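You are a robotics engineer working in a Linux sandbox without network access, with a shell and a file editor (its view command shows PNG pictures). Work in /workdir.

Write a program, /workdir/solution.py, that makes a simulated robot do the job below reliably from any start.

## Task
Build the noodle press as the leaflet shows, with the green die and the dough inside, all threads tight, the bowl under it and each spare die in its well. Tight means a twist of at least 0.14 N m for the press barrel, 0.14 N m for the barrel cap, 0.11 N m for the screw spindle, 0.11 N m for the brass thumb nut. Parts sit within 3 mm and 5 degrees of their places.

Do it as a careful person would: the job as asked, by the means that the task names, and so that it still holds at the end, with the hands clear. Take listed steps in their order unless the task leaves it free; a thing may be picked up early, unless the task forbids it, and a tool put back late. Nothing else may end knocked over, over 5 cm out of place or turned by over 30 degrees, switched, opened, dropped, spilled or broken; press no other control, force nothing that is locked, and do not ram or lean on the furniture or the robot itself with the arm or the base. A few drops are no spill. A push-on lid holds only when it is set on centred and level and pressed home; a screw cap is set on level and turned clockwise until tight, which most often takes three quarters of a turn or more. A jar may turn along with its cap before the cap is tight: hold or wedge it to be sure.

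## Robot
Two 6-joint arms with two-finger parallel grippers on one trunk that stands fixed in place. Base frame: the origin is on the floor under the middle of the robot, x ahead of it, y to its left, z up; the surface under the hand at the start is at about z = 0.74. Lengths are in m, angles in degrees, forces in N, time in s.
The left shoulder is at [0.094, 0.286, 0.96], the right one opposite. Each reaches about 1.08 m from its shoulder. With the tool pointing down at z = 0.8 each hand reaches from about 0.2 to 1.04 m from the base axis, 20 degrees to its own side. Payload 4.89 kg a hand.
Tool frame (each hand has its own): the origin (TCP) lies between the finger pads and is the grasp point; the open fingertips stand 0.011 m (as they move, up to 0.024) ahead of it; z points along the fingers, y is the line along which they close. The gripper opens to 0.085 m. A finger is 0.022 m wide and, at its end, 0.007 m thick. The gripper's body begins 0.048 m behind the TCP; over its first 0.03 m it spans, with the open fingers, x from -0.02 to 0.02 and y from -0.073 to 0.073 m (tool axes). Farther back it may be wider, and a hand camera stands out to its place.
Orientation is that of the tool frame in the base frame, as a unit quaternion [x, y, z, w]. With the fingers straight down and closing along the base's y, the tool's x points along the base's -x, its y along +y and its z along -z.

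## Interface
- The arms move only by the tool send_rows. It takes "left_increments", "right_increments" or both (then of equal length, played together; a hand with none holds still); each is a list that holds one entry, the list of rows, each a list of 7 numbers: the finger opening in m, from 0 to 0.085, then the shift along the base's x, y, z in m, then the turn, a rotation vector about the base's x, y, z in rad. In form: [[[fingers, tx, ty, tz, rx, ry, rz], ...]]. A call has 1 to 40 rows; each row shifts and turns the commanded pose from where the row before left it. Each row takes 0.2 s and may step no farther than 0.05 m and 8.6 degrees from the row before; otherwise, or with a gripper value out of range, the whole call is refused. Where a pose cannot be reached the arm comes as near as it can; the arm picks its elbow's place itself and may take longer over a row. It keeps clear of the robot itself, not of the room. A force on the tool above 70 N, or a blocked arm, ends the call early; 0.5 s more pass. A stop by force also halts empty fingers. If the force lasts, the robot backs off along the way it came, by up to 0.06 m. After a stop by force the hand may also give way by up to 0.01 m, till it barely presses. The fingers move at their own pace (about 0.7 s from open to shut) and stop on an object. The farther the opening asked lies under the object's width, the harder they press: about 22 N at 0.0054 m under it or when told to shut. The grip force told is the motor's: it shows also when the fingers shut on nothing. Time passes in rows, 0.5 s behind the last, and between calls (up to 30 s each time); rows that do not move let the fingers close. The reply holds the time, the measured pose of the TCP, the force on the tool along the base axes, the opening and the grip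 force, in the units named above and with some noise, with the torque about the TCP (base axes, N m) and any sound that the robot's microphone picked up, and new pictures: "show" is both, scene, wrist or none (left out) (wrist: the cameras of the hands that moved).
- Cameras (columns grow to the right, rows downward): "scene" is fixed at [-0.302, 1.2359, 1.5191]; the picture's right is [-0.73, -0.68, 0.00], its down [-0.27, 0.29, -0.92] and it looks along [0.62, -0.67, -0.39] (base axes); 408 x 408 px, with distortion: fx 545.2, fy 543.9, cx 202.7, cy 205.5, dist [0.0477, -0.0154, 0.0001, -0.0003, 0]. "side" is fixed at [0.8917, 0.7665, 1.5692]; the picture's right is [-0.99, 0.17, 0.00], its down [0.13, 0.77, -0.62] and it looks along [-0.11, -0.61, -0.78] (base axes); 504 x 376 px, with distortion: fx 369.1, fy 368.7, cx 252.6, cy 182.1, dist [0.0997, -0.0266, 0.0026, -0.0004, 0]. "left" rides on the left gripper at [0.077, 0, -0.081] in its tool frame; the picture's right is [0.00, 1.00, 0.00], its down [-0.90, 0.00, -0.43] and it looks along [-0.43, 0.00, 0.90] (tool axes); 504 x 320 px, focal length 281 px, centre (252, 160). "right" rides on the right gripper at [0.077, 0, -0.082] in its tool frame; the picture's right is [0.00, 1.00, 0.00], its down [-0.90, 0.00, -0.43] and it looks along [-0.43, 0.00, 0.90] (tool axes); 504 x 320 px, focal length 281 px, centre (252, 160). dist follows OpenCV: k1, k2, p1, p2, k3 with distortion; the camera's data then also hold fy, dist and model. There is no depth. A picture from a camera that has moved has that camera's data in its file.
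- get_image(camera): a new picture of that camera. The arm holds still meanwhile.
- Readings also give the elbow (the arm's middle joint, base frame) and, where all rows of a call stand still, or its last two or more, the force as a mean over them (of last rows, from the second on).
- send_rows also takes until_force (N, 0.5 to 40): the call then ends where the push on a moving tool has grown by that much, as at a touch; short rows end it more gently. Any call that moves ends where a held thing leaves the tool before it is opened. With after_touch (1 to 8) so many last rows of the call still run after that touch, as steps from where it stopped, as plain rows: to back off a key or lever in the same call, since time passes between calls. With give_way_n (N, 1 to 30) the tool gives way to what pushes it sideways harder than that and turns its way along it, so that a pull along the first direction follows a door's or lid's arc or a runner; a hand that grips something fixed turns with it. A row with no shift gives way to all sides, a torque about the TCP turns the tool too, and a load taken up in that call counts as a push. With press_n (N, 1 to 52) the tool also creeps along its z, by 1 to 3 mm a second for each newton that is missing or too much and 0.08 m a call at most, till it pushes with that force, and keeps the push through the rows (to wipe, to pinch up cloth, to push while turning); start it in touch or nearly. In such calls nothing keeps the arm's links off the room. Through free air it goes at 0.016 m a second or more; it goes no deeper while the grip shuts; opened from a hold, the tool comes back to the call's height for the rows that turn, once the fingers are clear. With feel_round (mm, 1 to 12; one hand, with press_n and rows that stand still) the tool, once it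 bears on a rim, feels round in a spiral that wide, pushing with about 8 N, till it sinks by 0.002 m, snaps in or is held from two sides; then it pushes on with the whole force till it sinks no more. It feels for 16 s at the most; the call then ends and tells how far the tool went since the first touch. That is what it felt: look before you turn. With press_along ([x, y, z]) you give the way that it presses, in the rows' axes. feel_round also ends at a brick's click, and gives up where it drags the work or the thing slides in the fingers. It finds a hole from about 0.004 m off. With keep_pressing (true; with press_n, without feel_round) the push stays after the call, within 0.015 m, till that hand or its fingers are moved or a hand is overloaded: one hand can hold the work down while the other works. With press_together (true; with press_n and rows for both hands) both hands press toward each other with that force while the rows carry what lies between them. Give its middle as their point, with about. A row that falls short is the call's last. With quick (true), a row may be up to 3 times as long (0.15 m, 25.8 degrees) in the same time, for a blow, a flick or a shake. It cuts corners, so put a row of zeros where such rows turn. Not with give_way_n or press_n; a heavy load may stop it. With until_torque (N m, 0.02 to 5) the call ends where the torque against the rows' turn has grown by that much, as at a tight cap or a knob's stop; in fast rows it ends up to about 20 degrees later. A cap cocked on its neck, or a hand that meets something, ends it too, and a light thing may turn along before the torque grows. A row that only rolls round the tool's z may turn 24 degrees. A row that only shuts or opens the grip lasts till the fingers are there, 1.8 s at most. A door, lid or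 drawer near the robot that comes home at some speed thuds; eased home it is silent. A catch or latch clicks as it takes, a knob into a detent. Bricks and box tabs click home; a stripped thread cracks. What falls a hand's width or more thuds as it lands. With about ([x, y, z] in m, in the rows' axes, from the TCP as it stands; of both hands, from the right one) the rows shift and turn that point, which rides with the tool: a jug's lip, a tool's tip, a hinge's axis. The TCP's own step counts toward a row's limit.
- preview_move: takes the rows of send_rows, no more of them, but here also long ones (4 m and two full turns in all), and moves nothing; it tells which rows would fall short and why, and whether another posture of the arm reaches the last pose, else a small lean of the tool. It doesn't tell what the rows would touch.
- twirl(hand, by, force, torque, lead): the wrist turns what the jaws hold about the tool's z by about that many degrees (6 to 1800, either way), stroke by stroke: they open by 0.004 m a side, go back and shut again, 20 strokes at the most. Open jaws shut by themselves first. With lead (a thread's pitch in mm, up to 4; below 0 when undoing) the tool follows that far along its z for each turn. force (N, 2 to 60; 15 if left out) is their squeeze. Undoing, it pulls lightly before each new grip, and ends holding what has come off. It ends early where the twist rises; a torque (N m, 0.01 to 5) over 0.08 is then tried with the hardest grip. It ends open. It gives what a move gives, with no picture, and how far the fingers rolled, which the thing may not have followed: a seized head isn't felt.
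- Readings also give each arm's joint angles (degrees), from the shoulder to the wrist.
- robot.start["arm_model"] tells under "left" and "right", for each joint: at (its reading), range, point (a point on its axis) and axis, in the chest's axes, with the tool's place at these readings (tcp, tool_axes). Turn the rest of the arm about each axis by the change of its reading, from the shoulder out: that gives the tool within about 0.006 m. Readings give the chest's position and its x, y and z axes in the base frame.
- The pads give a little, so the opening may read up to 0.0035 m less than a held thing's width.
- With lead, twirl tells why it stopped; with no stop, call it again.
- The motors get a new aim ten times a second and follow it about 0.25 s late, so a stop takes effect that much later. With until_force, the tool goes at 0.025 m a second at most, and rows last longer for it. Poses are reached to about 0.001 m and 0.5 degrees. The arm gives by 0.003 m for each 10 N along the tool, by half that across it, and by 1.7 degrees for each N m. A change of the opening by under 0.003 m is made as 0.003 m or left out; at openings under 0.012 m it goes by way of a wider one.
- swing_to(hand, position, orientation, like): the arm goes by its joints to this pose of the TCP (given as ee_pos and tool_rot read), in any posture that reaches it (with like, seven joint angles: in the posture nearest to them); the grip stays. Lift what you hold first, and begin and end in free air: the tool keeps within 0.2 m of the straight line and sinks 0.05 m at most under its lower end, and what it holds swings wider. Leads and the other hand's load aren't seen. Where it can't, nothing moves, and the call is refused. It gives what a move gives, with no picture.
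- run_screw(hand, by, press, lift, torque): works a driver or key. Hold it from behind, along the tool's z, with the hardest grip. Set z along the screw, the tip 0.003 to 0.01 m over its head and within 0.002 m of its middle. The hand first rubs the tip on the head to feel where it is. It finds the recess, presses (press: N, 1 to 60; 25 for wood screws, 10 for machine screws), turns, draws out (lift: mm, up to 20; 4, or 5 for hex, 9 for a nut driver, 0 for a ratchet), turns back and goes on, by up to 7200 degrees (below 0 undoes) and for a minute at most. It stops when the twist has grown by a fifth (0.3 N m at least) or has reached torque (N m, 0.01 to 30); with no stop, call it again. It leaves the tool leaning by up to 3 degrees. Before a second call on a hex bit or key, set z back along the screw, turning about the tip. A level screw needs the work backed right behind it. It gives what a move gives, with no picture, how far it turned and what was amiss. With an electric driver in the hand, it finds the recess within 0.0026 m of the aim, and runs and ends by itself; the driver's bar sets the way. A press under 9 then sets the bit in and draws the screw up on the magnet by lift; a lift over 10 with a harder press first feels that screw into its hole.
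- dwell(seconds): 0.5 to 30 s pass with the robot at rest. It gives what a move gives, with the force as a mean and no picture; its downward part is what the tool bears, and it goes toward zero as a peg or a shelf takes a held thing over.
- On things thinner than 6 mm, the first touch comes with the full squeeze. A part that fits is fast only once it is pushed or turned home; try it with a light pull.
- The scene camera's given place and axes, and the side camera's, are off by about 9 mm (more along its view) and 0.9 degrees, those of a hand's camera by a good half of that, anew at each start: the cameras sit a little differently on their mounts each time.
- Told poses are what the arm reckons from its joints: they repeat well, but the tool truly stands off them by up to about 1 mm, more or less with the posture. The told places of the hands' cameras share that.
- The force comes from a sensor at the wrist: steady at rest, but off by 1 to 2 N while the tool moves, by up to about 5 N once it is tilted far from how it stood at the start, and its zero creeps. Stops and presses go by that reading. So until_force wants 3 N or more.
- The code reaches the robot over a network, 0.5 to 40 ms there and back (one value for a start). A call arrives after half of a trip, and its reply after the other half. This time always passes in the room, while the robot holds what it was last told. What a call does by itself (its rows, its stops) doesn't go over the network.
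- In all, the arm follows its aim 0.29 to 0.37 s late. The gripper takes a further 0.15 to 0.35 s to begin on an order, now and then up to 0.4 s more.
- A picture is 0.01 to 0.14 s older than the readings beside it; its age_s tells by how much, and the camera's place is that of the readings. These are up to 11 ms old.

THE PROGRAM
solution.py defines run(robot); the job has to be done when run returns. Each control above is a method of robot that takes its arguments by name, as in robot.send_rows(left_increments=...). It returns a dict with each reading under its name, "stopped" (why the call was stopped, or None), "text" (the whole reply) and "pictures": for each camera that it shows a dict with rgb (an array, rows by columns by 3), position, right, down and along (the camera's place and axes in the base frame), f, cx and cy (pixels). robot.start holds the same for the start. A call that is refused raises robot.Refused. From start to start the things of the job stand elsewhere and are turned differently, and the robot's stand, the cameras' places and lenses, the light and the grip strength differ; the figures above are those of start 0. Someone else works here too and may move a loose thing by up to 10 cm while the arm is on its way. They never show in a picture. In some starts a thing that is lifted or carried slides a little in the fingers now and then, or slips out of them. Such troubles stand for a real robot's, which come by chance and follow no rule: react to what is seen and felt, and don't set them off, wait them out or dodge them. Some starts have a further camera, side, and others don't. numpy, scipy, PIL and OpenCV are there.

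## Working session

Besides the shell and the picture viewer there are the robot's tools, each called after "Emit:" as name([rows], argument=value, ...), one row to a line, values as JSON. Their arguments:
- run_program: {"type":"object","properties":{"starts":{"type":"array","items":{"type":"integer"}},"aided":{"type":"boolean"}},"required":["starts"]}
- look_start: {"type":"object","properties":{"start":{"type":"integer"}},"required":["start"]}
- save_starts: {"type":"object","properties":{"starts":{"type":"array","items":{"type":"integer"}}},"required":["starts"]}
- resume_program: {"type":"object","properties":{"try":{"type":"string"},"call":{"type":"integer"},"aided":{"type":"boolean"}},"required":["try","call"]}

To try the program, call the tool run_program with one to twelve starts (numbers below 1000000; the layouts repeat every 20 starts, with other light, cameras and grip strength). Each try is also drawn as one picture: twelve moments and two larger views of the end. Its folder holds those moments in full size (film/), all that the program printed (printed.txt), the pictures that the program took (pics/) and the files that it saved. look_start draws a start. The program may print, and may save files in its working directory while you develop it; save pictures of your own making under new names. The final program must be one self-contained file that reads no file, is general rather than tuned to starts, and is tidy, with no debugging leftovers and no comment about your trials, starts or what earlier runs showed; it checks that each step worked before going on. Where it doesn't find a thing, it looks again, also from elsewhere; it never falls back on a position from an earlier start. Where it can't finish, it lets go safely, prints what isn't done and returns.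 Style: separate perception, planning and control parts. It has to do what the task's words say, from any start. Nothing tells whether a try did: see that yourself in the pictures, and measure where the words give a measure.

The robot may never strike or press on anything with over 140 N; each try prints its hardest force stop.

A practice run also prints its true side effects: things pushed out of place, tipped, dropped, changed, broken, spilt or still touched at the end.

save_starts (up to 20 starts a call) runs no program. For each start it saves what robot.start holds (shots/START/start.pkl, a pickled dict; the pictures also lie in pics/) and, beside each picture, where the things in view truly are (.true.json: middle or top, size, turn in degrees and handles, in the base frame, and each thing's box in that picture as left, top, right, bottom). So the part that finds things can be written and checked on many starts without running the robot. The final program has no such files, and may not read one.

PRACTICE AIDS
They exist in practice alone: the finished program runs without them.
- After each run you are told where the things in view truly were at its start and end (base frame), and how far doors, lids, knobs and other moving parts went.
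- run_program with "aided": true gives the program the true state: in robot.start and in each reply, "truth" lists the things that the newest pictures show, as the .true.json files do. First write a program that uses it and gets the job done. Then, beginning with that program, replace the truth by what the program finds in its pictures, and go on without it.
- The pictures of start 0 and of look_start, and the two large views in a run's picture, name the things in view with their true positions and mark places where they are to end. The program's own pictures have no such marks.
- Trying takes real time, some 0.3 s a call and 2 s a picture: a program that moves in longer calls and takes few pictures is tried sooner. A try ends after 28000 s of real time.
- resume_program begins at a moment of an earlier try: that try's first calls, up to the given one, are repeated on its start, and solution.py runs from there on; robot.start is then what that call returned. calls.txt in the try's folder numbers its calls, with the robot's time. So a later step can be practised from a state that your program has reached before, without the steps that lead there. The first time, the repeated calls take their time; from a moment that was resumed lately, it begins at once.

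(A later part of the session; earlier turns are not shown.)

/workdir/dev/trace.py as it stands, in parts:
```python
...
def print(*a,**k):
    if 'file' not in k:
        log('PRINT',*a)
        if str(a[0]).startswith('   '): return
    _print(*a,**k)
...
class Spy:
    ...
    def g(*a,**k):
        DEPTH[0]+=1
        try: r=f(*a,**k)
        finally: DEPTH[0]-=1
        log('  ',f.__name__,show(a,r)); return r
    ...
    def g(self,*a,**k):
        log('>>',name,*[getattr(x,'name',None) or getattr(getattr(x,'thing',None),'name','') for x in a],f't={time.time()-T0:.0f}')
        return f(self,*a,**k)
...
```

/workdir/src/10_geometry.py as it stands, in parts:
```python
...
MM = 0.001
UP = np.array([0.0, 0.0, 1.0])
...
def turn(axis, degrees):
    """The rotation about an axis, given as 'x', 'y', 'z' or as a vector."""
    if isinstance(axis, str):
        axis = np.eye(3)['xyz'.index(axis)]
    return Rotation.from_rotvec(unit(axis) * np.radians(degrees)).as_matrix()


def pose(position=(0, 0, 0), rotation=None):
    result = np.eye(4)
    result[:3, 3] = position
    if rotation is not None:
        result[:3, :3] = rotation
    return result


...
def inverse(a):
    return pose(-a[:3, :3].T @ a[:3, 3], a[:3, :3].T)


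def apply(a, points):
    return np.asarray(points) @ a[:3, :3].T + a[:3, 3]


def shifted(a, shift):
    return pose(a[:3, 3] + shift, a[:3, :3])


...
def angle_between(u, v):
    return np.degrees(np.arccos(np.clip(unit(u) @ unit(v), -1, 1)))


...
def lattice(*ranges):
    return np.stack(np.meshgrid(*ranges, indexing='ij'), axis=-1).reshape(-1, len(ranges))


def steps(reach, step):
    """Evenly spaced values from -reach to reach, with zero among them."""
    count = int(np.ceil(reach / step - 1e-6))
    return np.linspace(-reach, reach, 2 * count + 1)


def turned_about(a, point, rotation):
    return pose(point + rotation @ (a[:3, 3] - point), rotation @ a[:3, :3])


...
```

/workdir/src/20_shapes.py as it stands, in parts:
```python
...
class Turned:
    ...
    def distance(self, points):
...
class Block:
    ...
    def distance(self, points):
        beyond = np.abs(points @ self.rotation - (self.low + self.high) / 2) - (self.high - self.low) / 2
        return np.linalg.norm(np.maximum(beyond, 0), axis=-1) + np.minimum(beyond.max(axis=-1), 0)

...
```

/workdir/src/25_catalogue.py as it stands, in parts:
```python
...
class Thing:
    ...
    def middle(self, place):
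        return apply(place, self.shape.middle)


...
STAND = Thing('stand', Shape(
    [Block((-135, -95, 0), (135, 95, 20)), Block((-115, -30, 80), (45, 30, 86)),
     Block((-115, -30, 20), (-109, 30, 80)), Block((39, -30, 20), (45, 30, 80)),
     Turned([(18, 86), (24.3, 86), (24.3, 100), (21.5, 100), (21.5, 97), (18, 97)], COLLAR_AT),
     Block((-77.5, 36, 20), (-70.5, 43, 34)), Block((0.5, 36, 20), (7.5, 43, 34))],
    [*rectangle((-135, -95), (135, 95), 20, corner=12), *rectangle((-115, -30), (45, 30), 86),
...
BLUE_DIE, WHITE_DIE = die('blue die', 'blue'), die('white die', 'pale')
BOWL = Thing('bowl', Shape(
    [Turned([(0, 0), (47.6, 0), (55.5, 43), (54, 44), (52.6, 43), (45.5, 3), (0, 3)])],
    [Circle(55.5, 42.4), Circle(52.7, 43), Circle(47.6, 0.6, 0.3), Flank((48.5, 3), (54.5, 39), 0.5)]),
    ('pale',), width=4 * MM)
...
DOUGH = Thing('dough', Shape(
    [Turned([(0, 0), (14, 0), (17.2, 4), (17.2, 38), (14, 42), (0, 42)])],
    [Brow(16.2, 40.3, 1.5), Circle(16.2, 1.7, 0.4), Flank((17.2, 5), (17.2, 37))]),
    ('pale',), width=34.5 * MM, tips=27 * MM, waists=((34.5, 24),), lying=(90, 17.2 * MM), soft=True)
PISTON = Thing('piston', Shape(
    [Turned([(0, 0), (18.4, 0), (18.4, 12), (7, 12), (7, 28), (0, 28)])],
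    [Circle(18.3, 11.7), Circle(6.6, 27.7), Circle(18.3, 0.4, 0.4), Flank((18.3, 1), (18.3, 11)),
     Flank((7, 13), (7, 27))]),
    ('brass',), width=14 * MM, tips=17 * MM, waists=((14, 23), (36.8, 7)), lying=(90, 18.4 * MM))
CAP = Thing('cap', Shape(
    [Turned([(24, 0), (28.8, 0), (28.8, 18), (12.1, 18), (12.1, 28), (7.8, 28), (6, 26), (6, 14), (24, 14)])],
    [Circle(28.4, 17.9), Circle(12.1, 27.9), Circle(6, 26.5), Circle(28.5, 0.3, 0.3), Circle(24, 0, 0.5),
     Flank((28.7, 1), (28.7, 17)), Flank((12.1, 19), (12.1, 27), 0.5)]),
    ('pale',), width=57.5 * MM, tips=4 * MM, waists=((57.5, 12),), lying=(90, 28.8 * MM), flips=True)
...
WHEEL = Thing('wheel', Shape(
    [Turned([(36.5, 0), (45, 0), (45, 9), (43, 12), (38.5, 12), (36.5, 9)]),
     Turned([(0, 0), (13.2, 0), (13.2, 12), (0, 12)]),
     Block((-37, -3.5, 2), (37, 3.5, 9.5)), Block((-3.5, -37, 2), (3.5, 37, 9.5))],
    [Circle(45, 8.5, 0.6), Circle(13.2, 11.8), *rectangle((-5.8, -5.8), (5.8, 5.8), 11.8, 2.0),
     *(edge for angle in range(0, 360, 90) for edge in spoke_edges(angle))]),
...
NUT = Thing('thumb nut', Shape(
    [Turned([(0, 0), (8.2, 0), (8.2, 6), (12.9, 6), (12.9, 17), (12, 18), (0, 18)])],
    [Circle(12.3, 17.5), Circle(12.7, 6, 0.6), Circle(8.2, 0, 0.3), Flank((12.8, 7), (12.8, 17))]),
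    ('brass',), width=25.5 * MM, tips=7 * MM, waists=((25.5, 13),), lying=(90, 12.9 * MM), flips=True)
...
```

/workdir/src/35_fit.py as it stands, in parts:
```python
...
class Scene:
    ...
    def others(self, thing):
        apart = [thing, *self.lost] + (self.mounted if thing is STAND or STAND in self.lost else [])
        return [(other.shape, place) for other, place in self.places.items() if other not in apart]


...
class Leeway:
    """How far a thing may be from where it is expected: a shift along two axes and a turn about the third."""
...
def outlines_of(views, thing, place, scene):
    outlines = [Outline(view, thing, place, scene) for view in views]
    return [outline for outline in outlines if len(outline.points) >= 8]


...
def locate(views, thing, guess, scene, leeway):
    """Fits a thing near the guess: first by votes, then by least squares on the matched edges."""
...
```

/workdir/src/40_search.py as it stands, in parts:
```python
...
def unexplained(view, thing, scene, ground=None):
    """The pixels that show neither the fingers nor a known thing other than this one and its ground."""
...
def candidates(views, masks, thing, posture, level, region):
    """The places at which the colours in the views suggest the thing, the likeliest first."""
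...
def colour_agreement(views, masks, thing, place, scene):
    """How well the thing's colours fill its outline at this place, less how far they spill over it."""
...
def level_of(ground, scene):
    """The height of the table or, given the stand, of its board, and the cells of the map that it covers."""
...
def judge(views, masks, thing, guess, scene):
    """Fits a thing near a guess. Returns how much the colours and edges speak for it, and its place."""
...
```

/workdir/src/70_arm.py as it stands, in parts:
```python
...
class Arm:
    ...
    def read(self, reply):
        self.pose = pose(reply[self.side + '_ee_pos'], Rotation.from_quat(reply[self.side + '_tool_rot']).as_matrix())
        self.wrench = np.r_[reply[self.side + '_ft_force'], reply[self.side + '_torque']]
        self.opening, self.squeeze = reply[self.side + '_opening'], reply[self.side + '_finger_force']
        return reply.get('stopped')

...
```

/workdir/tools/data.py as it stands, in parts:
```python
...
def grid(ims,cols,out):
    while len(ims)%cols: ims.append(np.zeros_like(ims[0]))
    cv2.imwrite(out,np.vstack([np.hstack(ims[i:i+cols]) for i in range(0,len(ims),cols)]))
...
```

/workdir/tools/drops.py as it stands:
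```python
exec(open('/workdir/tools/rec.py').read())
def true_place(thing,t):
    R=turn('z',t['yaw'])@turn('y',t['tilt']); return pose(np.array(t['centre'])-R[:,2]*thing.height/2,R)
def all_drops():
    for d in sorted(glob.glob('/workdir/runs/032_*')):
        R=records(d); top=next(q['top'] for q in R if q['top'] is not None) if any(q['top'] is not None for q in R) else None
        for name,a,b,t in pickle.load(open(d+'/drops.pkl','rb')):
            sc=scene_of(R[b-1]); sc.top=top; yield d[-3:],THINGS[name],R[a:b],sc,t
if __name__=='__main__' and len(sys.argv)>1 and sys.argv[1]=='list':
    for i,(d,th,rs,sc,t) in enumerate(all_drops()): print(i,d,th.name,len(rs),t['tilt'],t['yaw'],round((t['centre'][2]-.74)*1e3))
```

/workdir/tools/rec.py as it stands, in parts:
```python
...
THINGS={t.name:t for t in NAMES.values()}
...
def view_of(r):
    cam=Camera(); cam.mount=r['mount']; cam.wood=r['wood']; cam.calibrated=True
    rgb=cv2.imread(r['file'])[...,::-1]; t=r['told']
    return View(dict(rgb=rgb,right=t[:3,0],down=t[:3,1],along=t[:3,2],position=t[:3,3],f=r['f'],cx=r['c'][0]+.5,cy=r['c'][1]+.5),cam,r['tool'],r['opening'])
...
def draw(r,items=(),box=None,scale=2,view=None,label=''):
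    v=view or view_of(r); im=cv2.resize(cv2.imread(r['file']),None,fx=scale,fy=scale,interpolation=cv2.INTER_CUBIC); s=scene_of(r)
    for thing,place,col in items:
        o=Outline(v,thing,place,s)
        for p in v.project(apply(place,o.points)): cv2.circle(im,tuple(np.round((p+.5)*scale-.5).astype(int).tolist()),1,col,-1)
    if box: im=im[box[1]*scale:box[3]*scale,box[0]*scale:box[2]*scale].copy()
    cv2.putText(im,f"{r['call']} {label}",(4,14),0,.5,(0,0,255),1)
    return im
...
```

View /tmp/g.png

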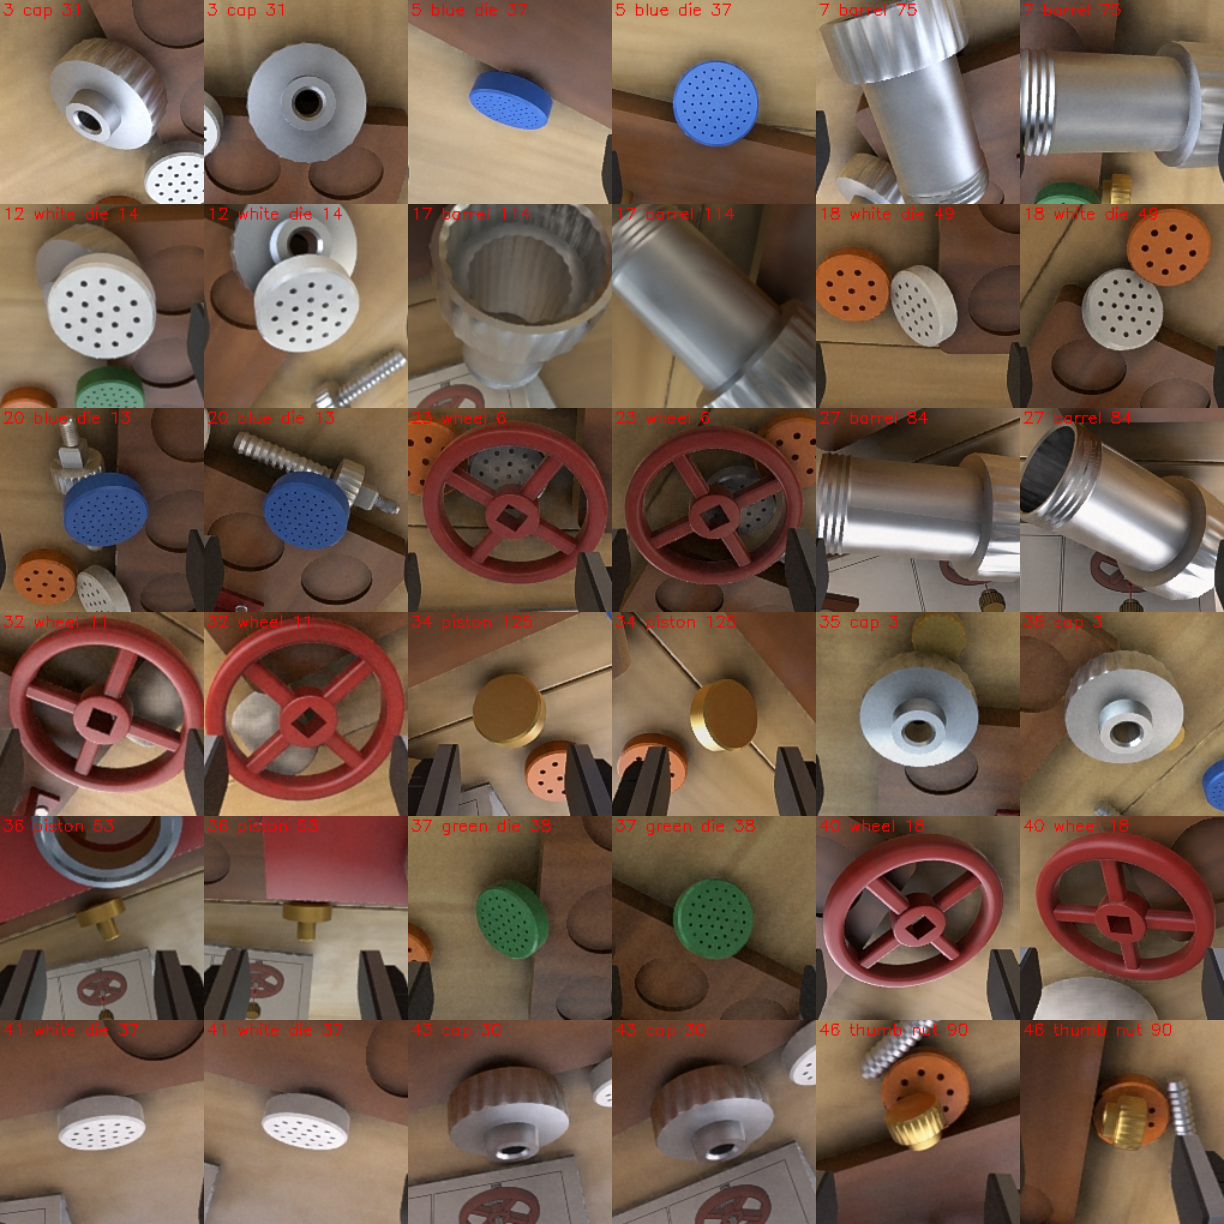

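```bash
cd /workdir && cat > /tmp/t.py <<'EOF'
import sys; A=sys.argv[1:]; sys.argv=['x']
exec(open('/workdir/tools/drops.py').read())
def ranked(views,thing,scene,postures,ground):
    masks=[unexplained(view,thing,scene,ground) for view in views]; out=[]
    for posture in postures:
        for rank,place in zip(range(6),candidates(views,masks,thing,posture,*level_of(ground,scene))):
            for yaw in (0,180) if posture=='lying' else (0,):
                out.append(judge(views,masks,thing,turned_about(place,apply(place,thing.mark.middle),turn('z',yaw)),scene)+(posture[0]+('B' if ground else 'T'),))
    return out
for i,(d,th,rs,sc,t) in enumerate(all_drops()):
    if i%2!=int(A[0]): continue
    if sc.top is None: print('notop'); continue
    c=np.array(t['centre']); sc.places.pop(th,None); res=[]
    for vs in ([view_of(r) for r in rs[:1]],[view_of(r) for r in rs[2:]]):
        o=sorted(ranked(vs,th,sc,th.postures,None)+ranked(vs,th,sc,th.postures,STAND),key=lambda x:-x[0])
        dist=lambda p:np.linalg.norm((th.middle(p)-c)[:2])*1e3
        near=[x for x in o if dist(x[1])<30]; far=[x for x in o if dist(x[1])>=30]
        res.append((f"{near[0][2]} {near[0][0]:.2f} d{dist(near[0][1]):.0f} dz{(th.middle(near[0][1])[2]-c[2])*1e3:.0f}" if near else 'NONE')+(f" / far {far[0][0]:.2f}" if far else ''))
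    print(i,th.name,t['tilt'],round((c[2]-.74)*1e3),' | '.join(res),flush=True)
EOF
(python3 /tmp/t.py 0 > /tmp/o0 2>&1 & python3 /tmp/t.py 1 > /tmp/o1 2>&1; wait); sort -n /tmp/o0 /tmp/o1
```

```text
0 white die 0 26 uB 0.91 d1 dz0 / far 0.12 | uB 0.71 d1 dz-0 / far 0.00
1 orange die 180 6 uT 0.80 d0 dz-0 | uT 0.52 d1 dz-0
2 thumb nut 90 13 lT 0.69 d1 dz-0 | lT 0.62 d1 dz-0
3 cap 31 27 uT 0.42 d3 dz-13 / far 0.00 | fT 0.24 d3 dz-13 / far 0.00
4 green die 0 26 uB 0.87 d1 dz0 | uB 0.56 d0 dz-0
5 blue die 37 17 uT 0.72 d1 dz-11 | uT 0.37 d1 dz-11 / far 0.00
6 spindle 82 13 lT 0.52 d1 dz-1 / far 0.05 | lT 0.50 d0 dz-1 / far 0.07
7 barrel 75 41 lT 0.34 d7 dz-14 / far 0.08 | lB 0.18 d4 dz6 / far 0.08
8 cap 40 29 lT 0.38 d7 dz-0 / far 0.00 | fT 0.24 d5 dz-15
9 green die 0 26 uB 0.88 d2 dz-0 / far 0.00 | uB 0.68 d1 dz-0
10 blue die 180 6 uT 0.85 d2 dz-0 | uT 0.69 d1 dz-0
11 wheel 0 26 uB 0.73 d2 dz0 / far 0.06 | uB 0.55 d1 dz-0 / far 0.01
12 white die 14 54 uT 0.27 d24 dz-48 / far 0.20 | lT 0.06 d25 dz-33 / far 0.05
13 spindle 82 13 lT 0.65 d2 dz-1 / far 0.35 | lT 0.53 d1 dz-1 / far 0.09
14 orange die 180 6 uT 0.79 d1 dz-0 / far 0.03 | uT 0.73 d1 dz-0 / far 0.08
15 orange die 180 6 uT 0.85 d1 dz-0 / far 0.00 | uT 0.64 d1 dz-0 / far 0.05
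16 dough 90 17 lT 0.87 d1 dz0 / far 0.02 | lT 0.70 d1 dz0 / far 0.03
17 barrel 114 39 lT 0.36 d10 dz-12 / far 0.12 | lT 0.08 d4 dz-12 / far 0.08
18 white die 49 19 uT 0.63 d3 dz-13 / far 0.60 | uT 0.27 d3 dz-13 / far 0.00
19 spindle 82 13 lT 0.57 d2 dz-1 / far 0.25 | lT 0.50 d1 dz-1 / far 0.11
20 blue die 13 30 uB 0.77 d1 dz-4 | lT 0.40 d11 dz-9 / far 0.00
21 cap 0 14 uT 0.89 d2 dz0 / far 0.28 | uT 0.62 d2 dz-0 / far 0.12
22 green die 0 26 uB 0.84 d1 dz0 / far 0.00 | uB 0.58 d1 dz-0
23 wheel 6 23 uT 0.45 d1 dz-17 / far 0.05 | uT 0.00 d11 dz-17 / far 0.04
24 thumb nut 180 9 uT 0.61 d2 dz-0 | fT 0.50 d1 dz-0
25 cap 32 27 uB 0.43 d3 dz7 / far 0.02 | fT 0.20 d2 dz-13 / far 0.03
26 green die 180 6 uT 0.77 d1 dz-0 | uT 0.60 d1 dz-0
27 barrel 84 35 lT 0.40 d5 dz-8 / far 0.21 | lT 0.12 d9 dz-8 / far 0.09
28 spindle 82 13 lT 0.49 d0 dz-1 / far 0.58 | lT 0.40 d1 dz-0 / far 0.14
29 white die 180 6 uT 0.90 d1 dz0 / far 0.46 | uT 0.77 d1 dz-0 / far 0.07
30 blue die 0 26 uB 0.90 d1 dz0 | uB 0.73 d0 dz-0 / far 0.00
31 dough 90 17 lT 0.90 d1 dz0 / far 0.00 | lT 0.74 d1 dz0 / far 0.08
32 wheel 11 34 uT 0.20 d2 dz-28 / far 0.15 | uT 0.00 d18 dz-28 / far 0.03
33 thumb nut 90 13 lT 0.40 d2 dz-0 | lT 0.53 d1 dz-0
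34 piston 125 14 uT 0.26 d5 dz-0 | lT 0.15 d13 dz4
35 cap 3 33 uB 0.81 d1 dz1 / far 0.26 | lT 0.17 d5 dz-4 / far 0.13
36 piston 53 22 uT 0.42 d2 dz-8 | lT 0.30 d8 dz-4 / far 0.06
37 green die 38 17 uT 0.69 d2 dz-11 | uT 0.32 d1 dz-11
38 barrel 114 39 lT 0.43 d6 dz-12 / far 0.19 | lT 0.14 d17 dz-12 / far 0.10
39 orange die 0 6 uT 0.88 d1 dz-0 / far 0.08 | uT 0.67 d1 dz-0
40 wheel 18 20 uT 0.66 d2 dz-14 / far 0.09 | uT 0.12 d2 dz-14 / far 0.03
41 white die 37 16 uT 0.70 d1 dz-10 / far 0.03 | uT 0.20 d1 dz-10 / far 0.01
42 spindle 82 13 lT 0.63 d0 dz-1 / far 0.04 | lT 0.51 d0 dz-0 / far 0.10
43 cap 30 26 uT 0.53 d1 dz-12 / far 0.04 | fT 0.17 d2 dz-12 / far 0.06
44 orange die 180 6 uT 0.86 d1 dz-0 / far 0.08 | uT 0.55 d1 dz-0 / far 0.00
45 piston 125 14 lT 0.33 d4 dz4 | uT 0.16 d4 dz-0
46 thumb nut 90 25 NONE | NONE
47 green die 180 6 uT 0.78 d2 dz-0 / far 0.00 | uT 0.24 d2 dz-0
48 blue die 35 16 uT 0.73 d1 dz-10 / far 0.00 | uT 0.30 d1 dz-10 / far 0.00
49 barrel 75 41 lT 0.24 d16 dz-14 / far 0.26 | fB 0.12 d12 dz25 / far 0.06
50 dough 90 17 lT 0.90 d1 dz0 / far 0.52 | uT 0.19 d6 dz4 / far 0.07
```

```bash
cd /workdir && cat > /tmp/ask.py <<'EOF'
def attitudes(thing):
    """Rotations some 16 degrees apart that cover the ways in which a thing can lean."""
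    for tilt in np.arange(0, thing.steepest + 1, 15):
        for yaw in np.linspace(0, 360, max(1, round(22 * np.sin(np.radians(tilt)))), endpoint=False):
            for spin in np.arange(0, max(thing.period, 1), 15):
                yield turn('z', yaw) @ turn('y', tilt) @ turn('z', spin - yaw)

for th in THINGS.values(): th.steepest=30 if th in(WHEEL,BOWL) else 90 if 'die' in th.name or th is DOUGH else 180
def search_askew(views, thing, scene, near, dbg=None):
    masks = [unexplained(view, thing, scene, STAND) for view in views]
    shifts = lattice(steps(0.012, 3 * MM), steps(0.012, 3 * MM), steps(0.024, 3 * MM))
    guesses = []
    for rotation in attitudes(thing):
        guess = pose(near - rotation @ thing.shape.middle, rotation)
        outlines = outlines_of(views, thing, guess, scene)
        if outlines:
            votes = sum(o.votes(guess, shifts) for o in outlines) / sum(o.weights.sum() for o in outlines) ** POW
            guesses.append((votes.max(), shifted(guess, shifts[votes.argmax()])))
    res=[]
    for v, guess in sorted(guesses, key=lambda g: -g[0])[:8]:
        for _ in range(2):
            s = locate(views, thing, guess, scene, Leeway(2 * MM, 5 * bool(thing.period) + 5*(not thing.period), lift=2 * MM, tilt=8)); guess=s.place
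        colour = colour_agreement(views, masks, thing, s.place, scene)
        res.append((s.support * max(colour, 0) * min(1.0, s.seen / 0.5), s.place, s.support, colour))
    return max(res,key=lambda r:r[0])+(int(np.argmax([r[0] for r in res])),)
EOF
cat > /tmp/t.py <<'EOF'
import sys; A=sys.argv[1:]; sys.argv=['x']
exec(open('/workdir/tools/drops.py').read()); exec(open('/tmp/ask.py').read()); POW=float(A[1])
rng=np.random.default_rng(0)
for i,(d,th,rs,sc,t) in enumerate(all_drops()):
    if i%2!=int(A[0]): continue
    t=rs[-1]['truth'].get(th.name,t)
    c=np.array(t['centre']); sc.places.pop(th,None); P=true_place(th,t); vs=[view_of(r) for r in rs[2:]]
    near=np.array([*(c[:2]+rng.uniform(-.007,.007,2)),.74+.03]); t0=time.time()
    s,p,sup,col,rank=search_askew(vs,th,sc,near)
    a=angle_between(p[:3,2],P[:3,2]); a=min(a,180-a) if th.steepest<180 else a
    print(i,th.name,t['tilt'],round((c[2]-.74)*1e3),f'score {s:.2f} sup {sup:.2f} col {col:.2f} r{rank} err',np.round((th.middle(p)-c)*1e3),f'{a:.0f}° {time.time()-t0:.0f}s',flush=True)
EOF
(python3 /tmp/t.py 0 0.75 > /tmp/o0 2>&1 & python3 /tmp/t.py 1 0.75 > /tmp/o1 2>&1; wait); sort -n /tmp/o0 /tmp/o1
```

```text
0 white die 0 26 score 0.74 sup 0.78 col 0.95 r1 err [-0. -1.  0.] 3° 3s
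1 orange die 180 6 score 0.56 sup 0.76 col 0.75 r6 err [-1. -0. -0.] 3° 3s
2 thumb nut 90 13 score 0.60 sup 0.69 col 0.87 r1 err [-1. -1. -0.] 90° 4s
3 cap 31 27 score 0.65 sup 0.79 col 0.83 r0 err [ 0. -1. -0.] 18° 5s
4 green die 0 26 score 0.64 sup 0.80 col 0.80 r4 err [-0. -0. -1.] 2° 3s
5 blue die 37 17 score 0.80 sup 0.82 col 0.97 r4 err [-1. -0. -0.] 72° 3s
6 spindle 82 13 score 0.47 sup 0.64 col 0.74 r4 err [-1.  0. -0.] 133° 5s
7 barrel 75 41 score 0.46 sup 0.69 col 0.67 r0 err [-0.  0. -0.] 130° 6s
8 cap 40 29 score 0.64 sup 0.75 col 0.86 r0 err [ 0. -1.  0.] 76° 5s
9 green die 0 26 score 0.71 sup 0.74 col 0.95 r3 err [ 1. -1. -0.] 2° 2s
10 blue die 180 6 score 0.74 sup 0.79 col 0.95 r3 err [ 1. -1. -0.] 4° 2s
11 wheel 0 26 score 0.55 sup 0.72 col 0.77 r1 err [ 1. -1. -0.] 1° 3s
12 white die 14 54 score 0.39 sup 0.72 col 0.54 r0 err [ 1. -1. -0.] 15° 2s
13 spindle 82 13 score 0.54 sup 0.65 col 0.82 r0 err [ 0. -1. -1.] 136° 3s
14 orange die 180 6 score 0.76 sup 0.77 col 0.98 r3 err [ 1. -1. -0.] 2° 2s
15 orange die 180 6 score 0.66 sup 0.69 col 0.96 r1 err [ 0.  1. -0.] 3° 2s
16 dough 90 17 score 0.71 sup 0.73 col 0.97 r0 err [0. 1. 0.] 90° 2s
17 barrel 114 38 score 0.16 sup 0.32 col 0.49 r3 err [ 0. -3. -0.] 58° 6s
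18 white die 49 19 score 0.73 sup 0.75 col 0.97 r0 err [-0.  1.  0.] 56° 3s
19 spindle 82 13 score 0.50 sup 0.67 col 0.75 r0 err [-0.  1. -0.] 120° 5s
20 blue die 13 30 score 0.73 sup 0.75 col 0.98 r3 err [0. 0. 0.] 19° 3s
21 cap 0 14 score 0.60 sup 0.77 col 0.78 r0 err [ 0.  2. -0.] 0° 5s
22 green die 0 26 score 0.64 sup 0.74 col 0.86 r1 err [-1.  1. -0.] 3° 2s
23 wheel 6 23 score 0.66 sup 0.72 col 0.91 r2 err [ 0.  1. -0.] 11° 4s
24 thumb nut 180 9 score 0.60 sup 0.70 col 0.86 r3 err [ 1.  1. -5.] 179° 4s
25 cap 32 27 score 0.58 sup 0.77 col 0.75 r1 err [-0.  1.  0.] 5° 4s
26 green die 180 6 score 0.63 sup 0.76 col 0.83 r4 err [-1.  1.  0.] 4° 3s
27 barrel 84 35 score 0.13 sup 0.57 col 0.23 r1 err [ 2.  1. -2.] 89° 7s
28 spindle 82 13 score 0.43 sup 0.69 col 0.62 r1 err [0. 1. 0.] 92° 5s
29 white die 180 6 score 0.84 sup 0.85 col 0.98 r4 err [0. 0. 0.] 2° 3s
30 blue die 0 26 score 0.78 sup 0.80 col 0.97 r1 err [-0. -0. -0.] 2° 3s
31 dough 90 17 score 0.74 sup 0.79 col 0.93 r0 err [-0.  1.  0.] 90° 2s
32 wheel 11 34 score 0.61 sup 0.72 col 0.85 r2 err [-0. -0.  0.] 14° 3s
33 thumb nut 90 13 score 0.51 sup 0.67 col 0.76 r4 err [-1.  0. -0.] 90° 4s
34 piston 125 14 score 0.50 sup 0.78 col 0.63 r1 err [ 1.  2. -1.] 63° 5s
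35 cap 3 33 score 0.53 sup 0.77 col 0.69 r0 err [ 0. -0.  0.] 6° 5s
36 piston 53 22 score 0.58 sup 0.72 col 0.81 r0 err [1. 0. 0.] 48° 5s
37 green die 38 17 score 0.69 sup 0.71 col 0.98 r2 err [ 1.  0. -0.] 9° 3s
38 barrel 114 38 score 0.12 sup 0.43 col 0.28 r4 err [4. 2. 1.] 23° 7s
39 orange die 0 6 score 0.67 sup 0.73 col 0.92 r6 err [ 0.  0. -0.] 2° 3s
40 wheel 18 20 score 0.66 sup 0.74 col 0.90 r1 err [ 2. -0. -0.] 18° 4s
41 white die 37 16 score 0.77 sup 0.84 col 0.92 r0 err [-0. -1.  1.] 71° 3s
42 spindle 82 13 score 0.52 sup 0.64 col 0.81 r0 err [ 0. -0. -0.] 91° 5s
43 cap 30 26 score 0.43 sup 0.72 col 0.59 r0 err [ 1. -1.  0.] 56° 5s
44 orange die 180 6 score 0.45 sup 0.77 col 0.58 r0 err [ 1. -0. -0.] 3° 3s
45 piston 125 14 score 0.44 sup 0.69 col 0.64 r1 err [ 0. -0. -0.] 34° 4s
46 thumb nut 90 25 score 0.35 sup 0.62 col 0.56 r1 err [-6. -1. -0.] 91° 4s
47 green die 180 6 score 0.27 sup 0.79 col 0.35 r0 err [ 2. -0. -0.] 2° 3s
48 blue die 35 16 score 0.76 sup 0.79 col 0.97 r0 err [ 0. -1.  0.] 59° 3s
49 barrel 75 41 score 0.09 sup 0.47 col 0.19 r1 err [  5.  -5. -14.] 123° 7s
50 dough 90 17 score 0.48 sup 0.70 col 0.69 r5 err [ 0. -1.  0.] 89° 3s
```

```bash
cd /workdir && cat > /tmp/v.py <<'EOF'
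import sys; sys.argv=['x']
exec(open('/workdir/tools/drops.py').read()); exec(open('/tmp/ask.py').read()); POW=.75
D=list(all_drops()); ims=[]
for i in [7,17,27,38,49]:
    d,th,rs,sc,t=D[i]; sc.places.pop(th,None); c=np.array(t['centre']); vs=[view_of(r) for r in rs]
    s,p,sup,col,rank=search_askew(vs,th,sc,np.array([*c[:2],.77])); print(i,s,sup,col,rank,angle_between(p[:3,2],UP),t['tilt'],(th.middle(p)-c)*1e3)
    for r,v in list(zip(rs,vs))[1:]:
        r['places'].pop(th.name,None); ims.append(cv2.resize(draw(r,[(th,p,(0,255,0))],view=v,label=str(i)),None,fx=.4,fy=.4,interpolation=cv2.INTER_AREA))
grid(ims,4,'/tmp/g.png')
EOF
python3 /tmp/v.py
```

```text
7 0.4630260786087899 0.7128909392482948 0.6495047883439591 0 74.61808295277433 75 [-0.367  0.095 -0.484]
17 0.29269551245932296 0.40575620084936215 0.7213580762207176 1 118.70454170701548 114 [1.32  0.716 0.33 ]
27 0.31443830729340094 0.6926073548796478 0.45399215742957266 1 84.84311785235359 84 [ 0.613  0.98  -0.76 ]
38 0.22052278592256847 0.4285184891671326 0.5146167353272807 6 118.38460623958417 114 [ 1.518  0.062 -2.884]
49 0.20048319421744049 0.6813325032888143 0.29425162200497046 0 75.45403701411492 75 [ 1.105 -0.923 -0.642]
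```

View /tmp/g.png

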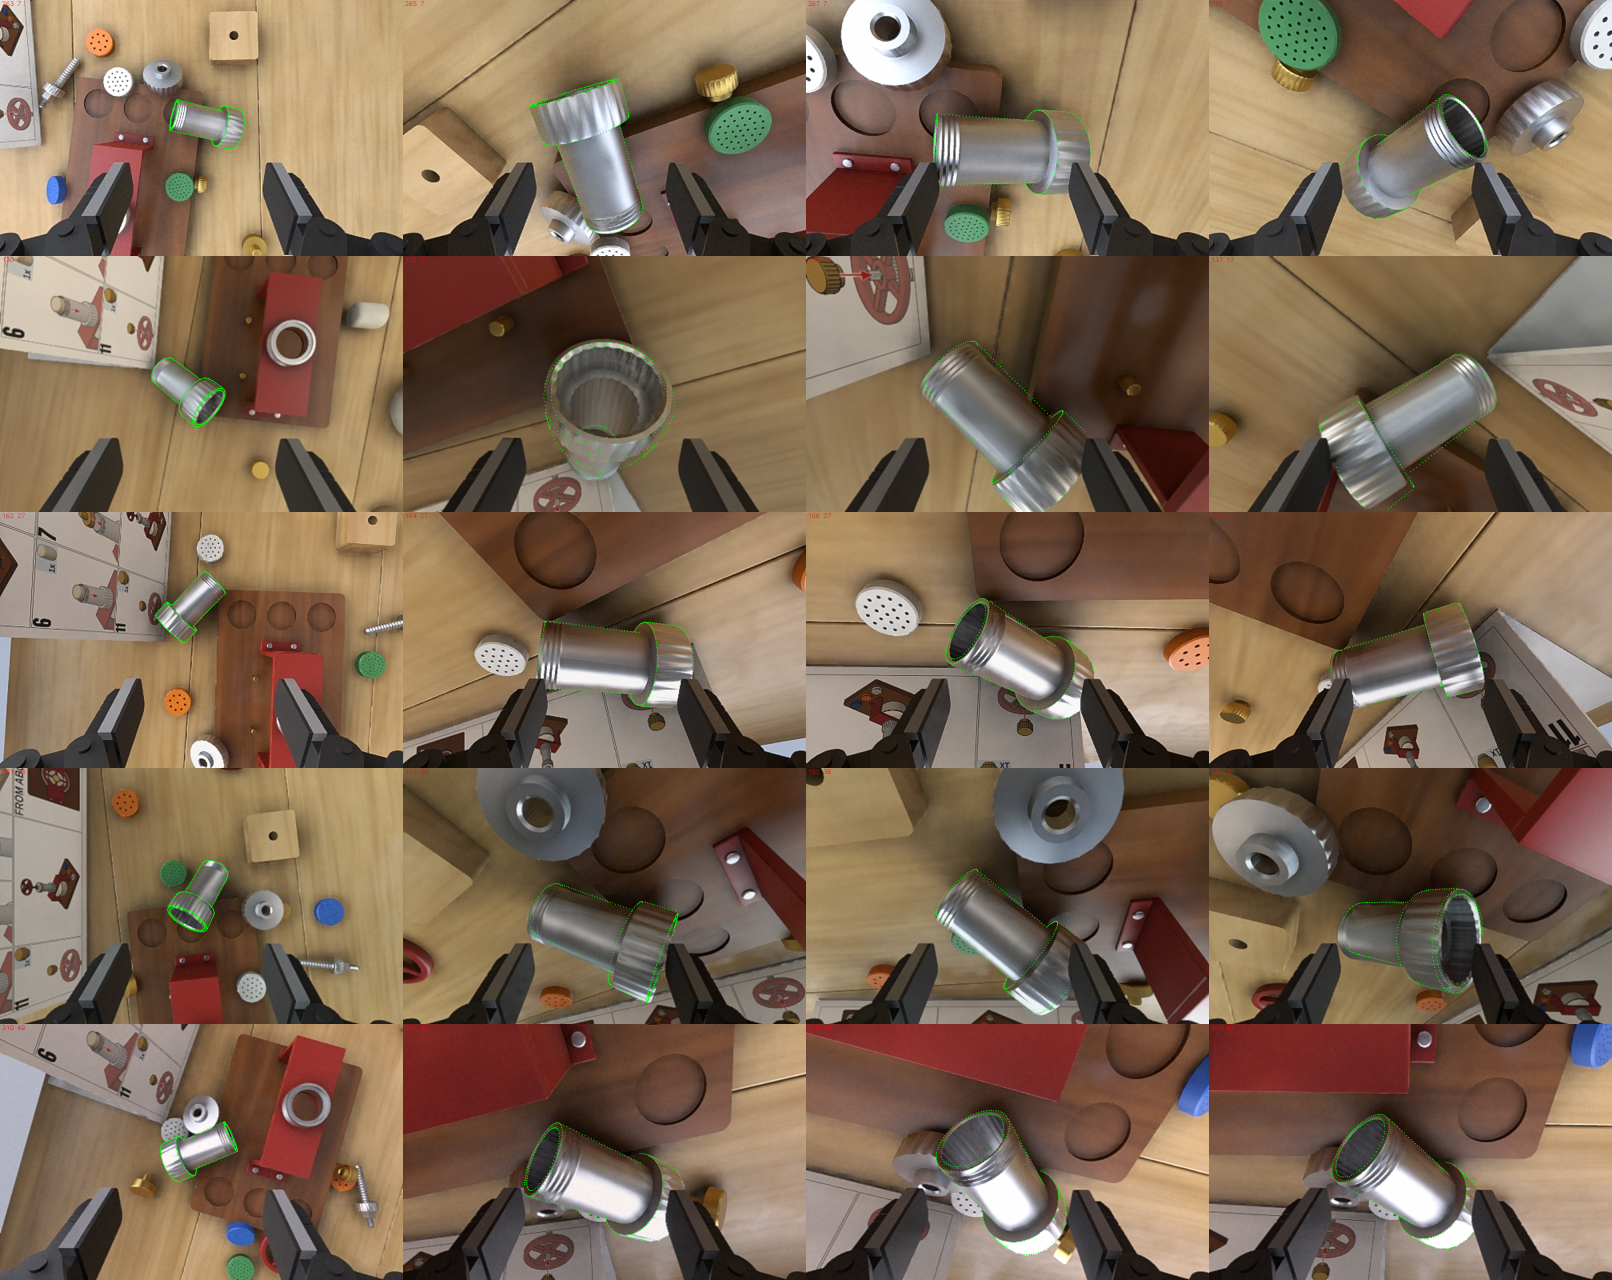

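```bash
cd /workdir && cat > /tmp/ask.py <<'EOF'
def attitudes(thing):
    """Rotations that cover the ways in which a thing can lean, closer together for a large one."""
    spacing = min(18.0, np.degrees(9 * MM / thing.shape.radius))
    for tilt in np.linspace(0, thing.steepest, round(thing.steepest / spacing) + 1):
        for yaw in np.linspace(0, 360, int(360 * np.sin(np.radians(tilt)) / spacing) + 1, endpoint=False):
            for spin in np.arange(0, max(thing.period, 1), 15):
                yield turn('z', yaw) @ turn('y', tilt) @ turn('z', spin - yaw)

for th in THINGS.values(): th.steepest=30 if th in(WHEEL,BOWL) else 90 if 'die' in th.name or th is DOUGH else 180
def sinks(thing,place,scene):
    points=apply(place,thing.shape.corners)
    return min(points[:,2].min()-scene.table, *(shape.distance(apply(inverse(at),points)).min() for shape,at in scene.others(thing)))
def search_askew(views, thing, scene, near, dbg=None):
    masks = [unexplained(view, thing, scene, STAND) for view in views]
    shifts = lattice(steps(0.012, 3 * MM), steps(0.012, 3 * MM), steps(0.024, 3 * MM))
    guesses = []
    for rotation in attitudes(thing):
        guess = pose(near - rotation @ thing.shape.middle, rotation)
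        outlines = outlines_of(views, thing, guess, scene)
        if outlines:
            votes = sum(o.votes(guess, shifts) for o in outlines) / sum(o.weights.sum() for o in outlines) ** POW
            guesses.append((votes.max(), shifted(guess, shifts[votes.argmax()])))
    res=[]
    for v, guess in sorted(guesses, key=lambda g: -g[0])[:8]:
        for _ in range(3):
            s = locate(views, thing, guess, scene, Leeway(2 * MM, 5, lift=2 * MM, tilt=8)); guess=s.place
        colour = colour_agreement(views, masks, thing, s.place, scene)
        res.append((s.support * max(colour, 0)**.5 * min(1.0, s.seen / 0.5)*(sinks(thing,s.place,scene)>-.0045), s.place, s.support, colour))
    return max(res,key=lambda r:r[0])+(int(np.argmax([r[0] for r in res])),)
EOF
cat > /tmp/t.py <<'EOF'
import sys; A=sys.argv[1:]; sys.argv=['x']
exec(open('/workdir/tools/drops.py').read()); exec(open('/tmp/ask.py').read()); POW=float(A[1])
rng=np.random.default_rng(0)
for i,(d,th,rs,sc,t) in enumerate(all_drops()):
    if i%2!=int(A[0]): continue
    if t['tilt'] in(0,180,82) and i not in (24,47,44,6,28): continue
    t=rs[-1]['truth'].get(th.name,t)
    c=np.array(t['centre']); sc.places.pop(th,None); P=true_place(th,t); vs=[view_of(r) for r in rs[1:]]
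    near=np.array([*(c[:2]+rng.uniform(-.007,.007,2)),.74+.03]); t0=time.time()
    s,p,sup,col,rank=search_askew(vs,th,sc,near); tl=angle_between(p[:3,2],UP); t1=time.time()-t0; w=''
    if th.colours==('pale',) or th.colours==('brass',):
        for o in [x for x in (WHITE_DIE,CAP,DOUGH,PISTON,NUT) if x is not th and x.colours==th.colours][:2]:
            keep=sc.places.pop(o,None); r=search_askew(vs,o,sc,near); w+=f' | {o.name} {r[0]:.2f} ({r[2]:.2f} {r[3]:.2f})'
            if keep is not None: sc.places[o]=keep
    print(i,th.name,t['tilt'],f'{s:.2f} ({sup:.2f} {col:.2f}) r{rank}',np.round((th.middle(p)-c)*1e3),f'{tl:.0f}° sink {sinks(th,p,sc)*1e3:.1f} {t1:.0f}s',w,flush=True)
EOF
(python3 /tmp/t.py 0 0.75 > /tmp/o0 2>&1 & python3 /tmp/t.py 1 0.75 > /tmp/o1 2>&1; wait); sort -n /tmp/o0 /tmp/o1
```

```text
2 thumb nut 90 0.66 (0.71 0.86) r0 [-1. -1. -0.] 88° sink -0.2 4s  | piston 0.26 (0.39 0.43)
3 cap 31 0.71 (0.78 0.83) r0 [-0. -1. -0.] 32° sink -0.1 8s  | white die 0.20 (0.39 0.25) | dough 0.19 (0.45 0.18)
5 blue die 37 0.82 (0.83 0.97) r0 [-1. -0. -0.] 35° sink -0.3 3s 
6 spindle 82 0.57 (0.66 0.76) r1 [-0.  0. -1.] 81° sink -0.3 12s  | white die 0.24 (0.51 0.23) | cap 0.18 (0.41 0.19)
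7 barrel 75 0.57 (0.70 0.65) r0 [-0.  0. -0.] 75° sink -0.4 20s  | white die 0.07 (0.35 0.05) | cap 0.13 (0.38 0.11)
8 cap 40 0.69 (0.75 0.86) r1 [ 0. -1.  0.] 40° sink -0.0 8s  | white die 0.17 (0.43 0.16) | dough 0.00 (0.42 0.24)
12 white die 14 0.53 (0.72 0.54) r1 [ 1. -1. -0.] 12° sink 24.7 3s  | cap 0.23 (0.36 0.39) | dough 0.31 (0.53 0.34)
16 dough 90 0.73 (0.74 0.98) r0 [0. 1. 0.] 89° sink -0.1 3s  | white die 0.29 (0.38 0.57) | cap 0.00 (0.29 0.69)
17 barrel 114 0.43 (0.49 0.77) r0 [1. 1. 1.] 114° sink -0.2 19s  | white die 0.00 (0.36 -0.23) | cap 0.09 (0.29 0.09)
18 white die 49 0.75 (0.76 0.98) r1 [-0.  1.  0.] 47° sink -0.8 4s  | cap 0.00 (0.38 0.52) | dough 0.00 (0.53 0.78)
20 blue die 13 0.74 (0.75 0.97) r2 [-0.  1.  0.] 11° sink -2.5 4s 
23 wheel 6 0.67 (0.70 0.91) r7 [ 0.  1. -0.] 6° sink -4.0 9s 
24 thumb nut 180 0.56 (0.62 0.82) r3 [ 1.  1. -0.] 178° sink -0.7 5s  | piston 0.00 (0.37 0.54)
25 cap 32 0.67 (0.77 0.77) r0 [-0.  1.  0.] 31° sink 0.3 8s  | white die 0.14 (0.34 0.16) | dough 0.22 (0.42 0.27)
27 barrel 84 0.43 (0.69 0.38) r7 [ 1.  1. -1.] 85° sink 0.4 22s  | white die 0.03 (0.40 0.01) | cap 0.26 (0.44 0.35)
28 spindle 82 0.54 (0.66 0.67) r0 [1. 1. 0.] 80° sink 0.2 12s  | white die 0.00 (0.49 0.40) | cap 0.00 (0.38 0.25)
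31 dough 90 0.79 (0.82 0.95) r7 [-0.  1.  0.] 90° sink 0.1 4s  | white die 0.34 (0.41 0.68) | cap 0.00 (0.34 0.68)
32 wheel 11 0.69 (0.73 0.88) r7 [-0. -0.  0.] 9° sink -3.8 8s 
33 thumb nut 90 0.58 (0.68 0.73) r0 [-1.  0. -0.] 90° sink -0.1 4s  | piston 0.00 (0.50 0.28)
34 piston 125 0.58 (0.77 0.57) r3 [ 1.  2. -1.] 126° sink -0.5 6s  | thumb nut 0.16 (0.39 0.17)
35 cap 3 0.68 (0.78 0.75) r3 [ 0. -0.  0.] 3° sink -0.5 8s  | white die 0.15 (0.44 0.12) | dough 0.19 (0.45 0.18)
36 piston 53 0.67 (0.73 0.84) r3 [1. 0. 0.] 55° sink -0.7 6s  | thumb nut 0.37 (0.51 0.51)
37 green die 38 0.72 (0.73 0.98) r3 [ 1.  0. -0.] 36° sink -0.6 4s 
38 barrel 114 0.51 (0.66 0.59) r0 [2. 1. 0.] 114° sink -3.0 22s  | white die 0.00 (0.41 -0.07) | cap 0.14 (0.40 0.12)
40 wheel 18 0.72 (0.75 0.91) r4 [ 1. -0.  0.] 19° sink 0.0 7s 
41 white die 37 0.83 (0.87 0.93) r3 [-0. -1.  1.] 35° sink -0.2 4s  | cap 0.00 (0.42 0.60) | dough 0.00 (0.50 0.70)
43 cap 30 0.61 (0.76 0.65) r0 [ 1. -0.  1.] 30° sink 0.2 7s  | white die 0.29 (0.48 0.36) | dough 0.28 (0.44 0.40)
44 orange die 180 0.64 (0.79 0.66) r6 [ 1. -0. -0.] 3° sink -1.2 4s 
45 piston 125 0.57 (0.67 0.70) r0 [ 0. -0. -0.] 126° sink -0.2 5s  | thumb nut 0.29 (0.45 0.43)
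46 thumb nut 90 0.46 (0.61 0.56) r0 [-6. -1. -0.] 92° sink -0.8 5s  | piston 0.00 (0.47 -0.14)
47 green die 180 0.56 (0.78 0.51) r0 [ 2. -0. -0.] 2° sink -1.0 4s 
48 blue die 35 0.81 (0.82 0.97) r0 [ 1. -1.  0.] 33° sink -0.3 3s 
49 barrel 75 0.00 (0.69 0.23) r0 [ 1. -1. -1.] 75° sink -5.8 23s  | white die 0.00 (0.46 -0.08) | cap 0.00 (0.50 -0.23)
50 dough 90 0.64 (0.72 0.79) r6 [ 1. -1. -0.] 88° sink -1.0 3s  | white die 0.34 (0.44 0.58) | cap 0.00 (0.36 0.44)
```

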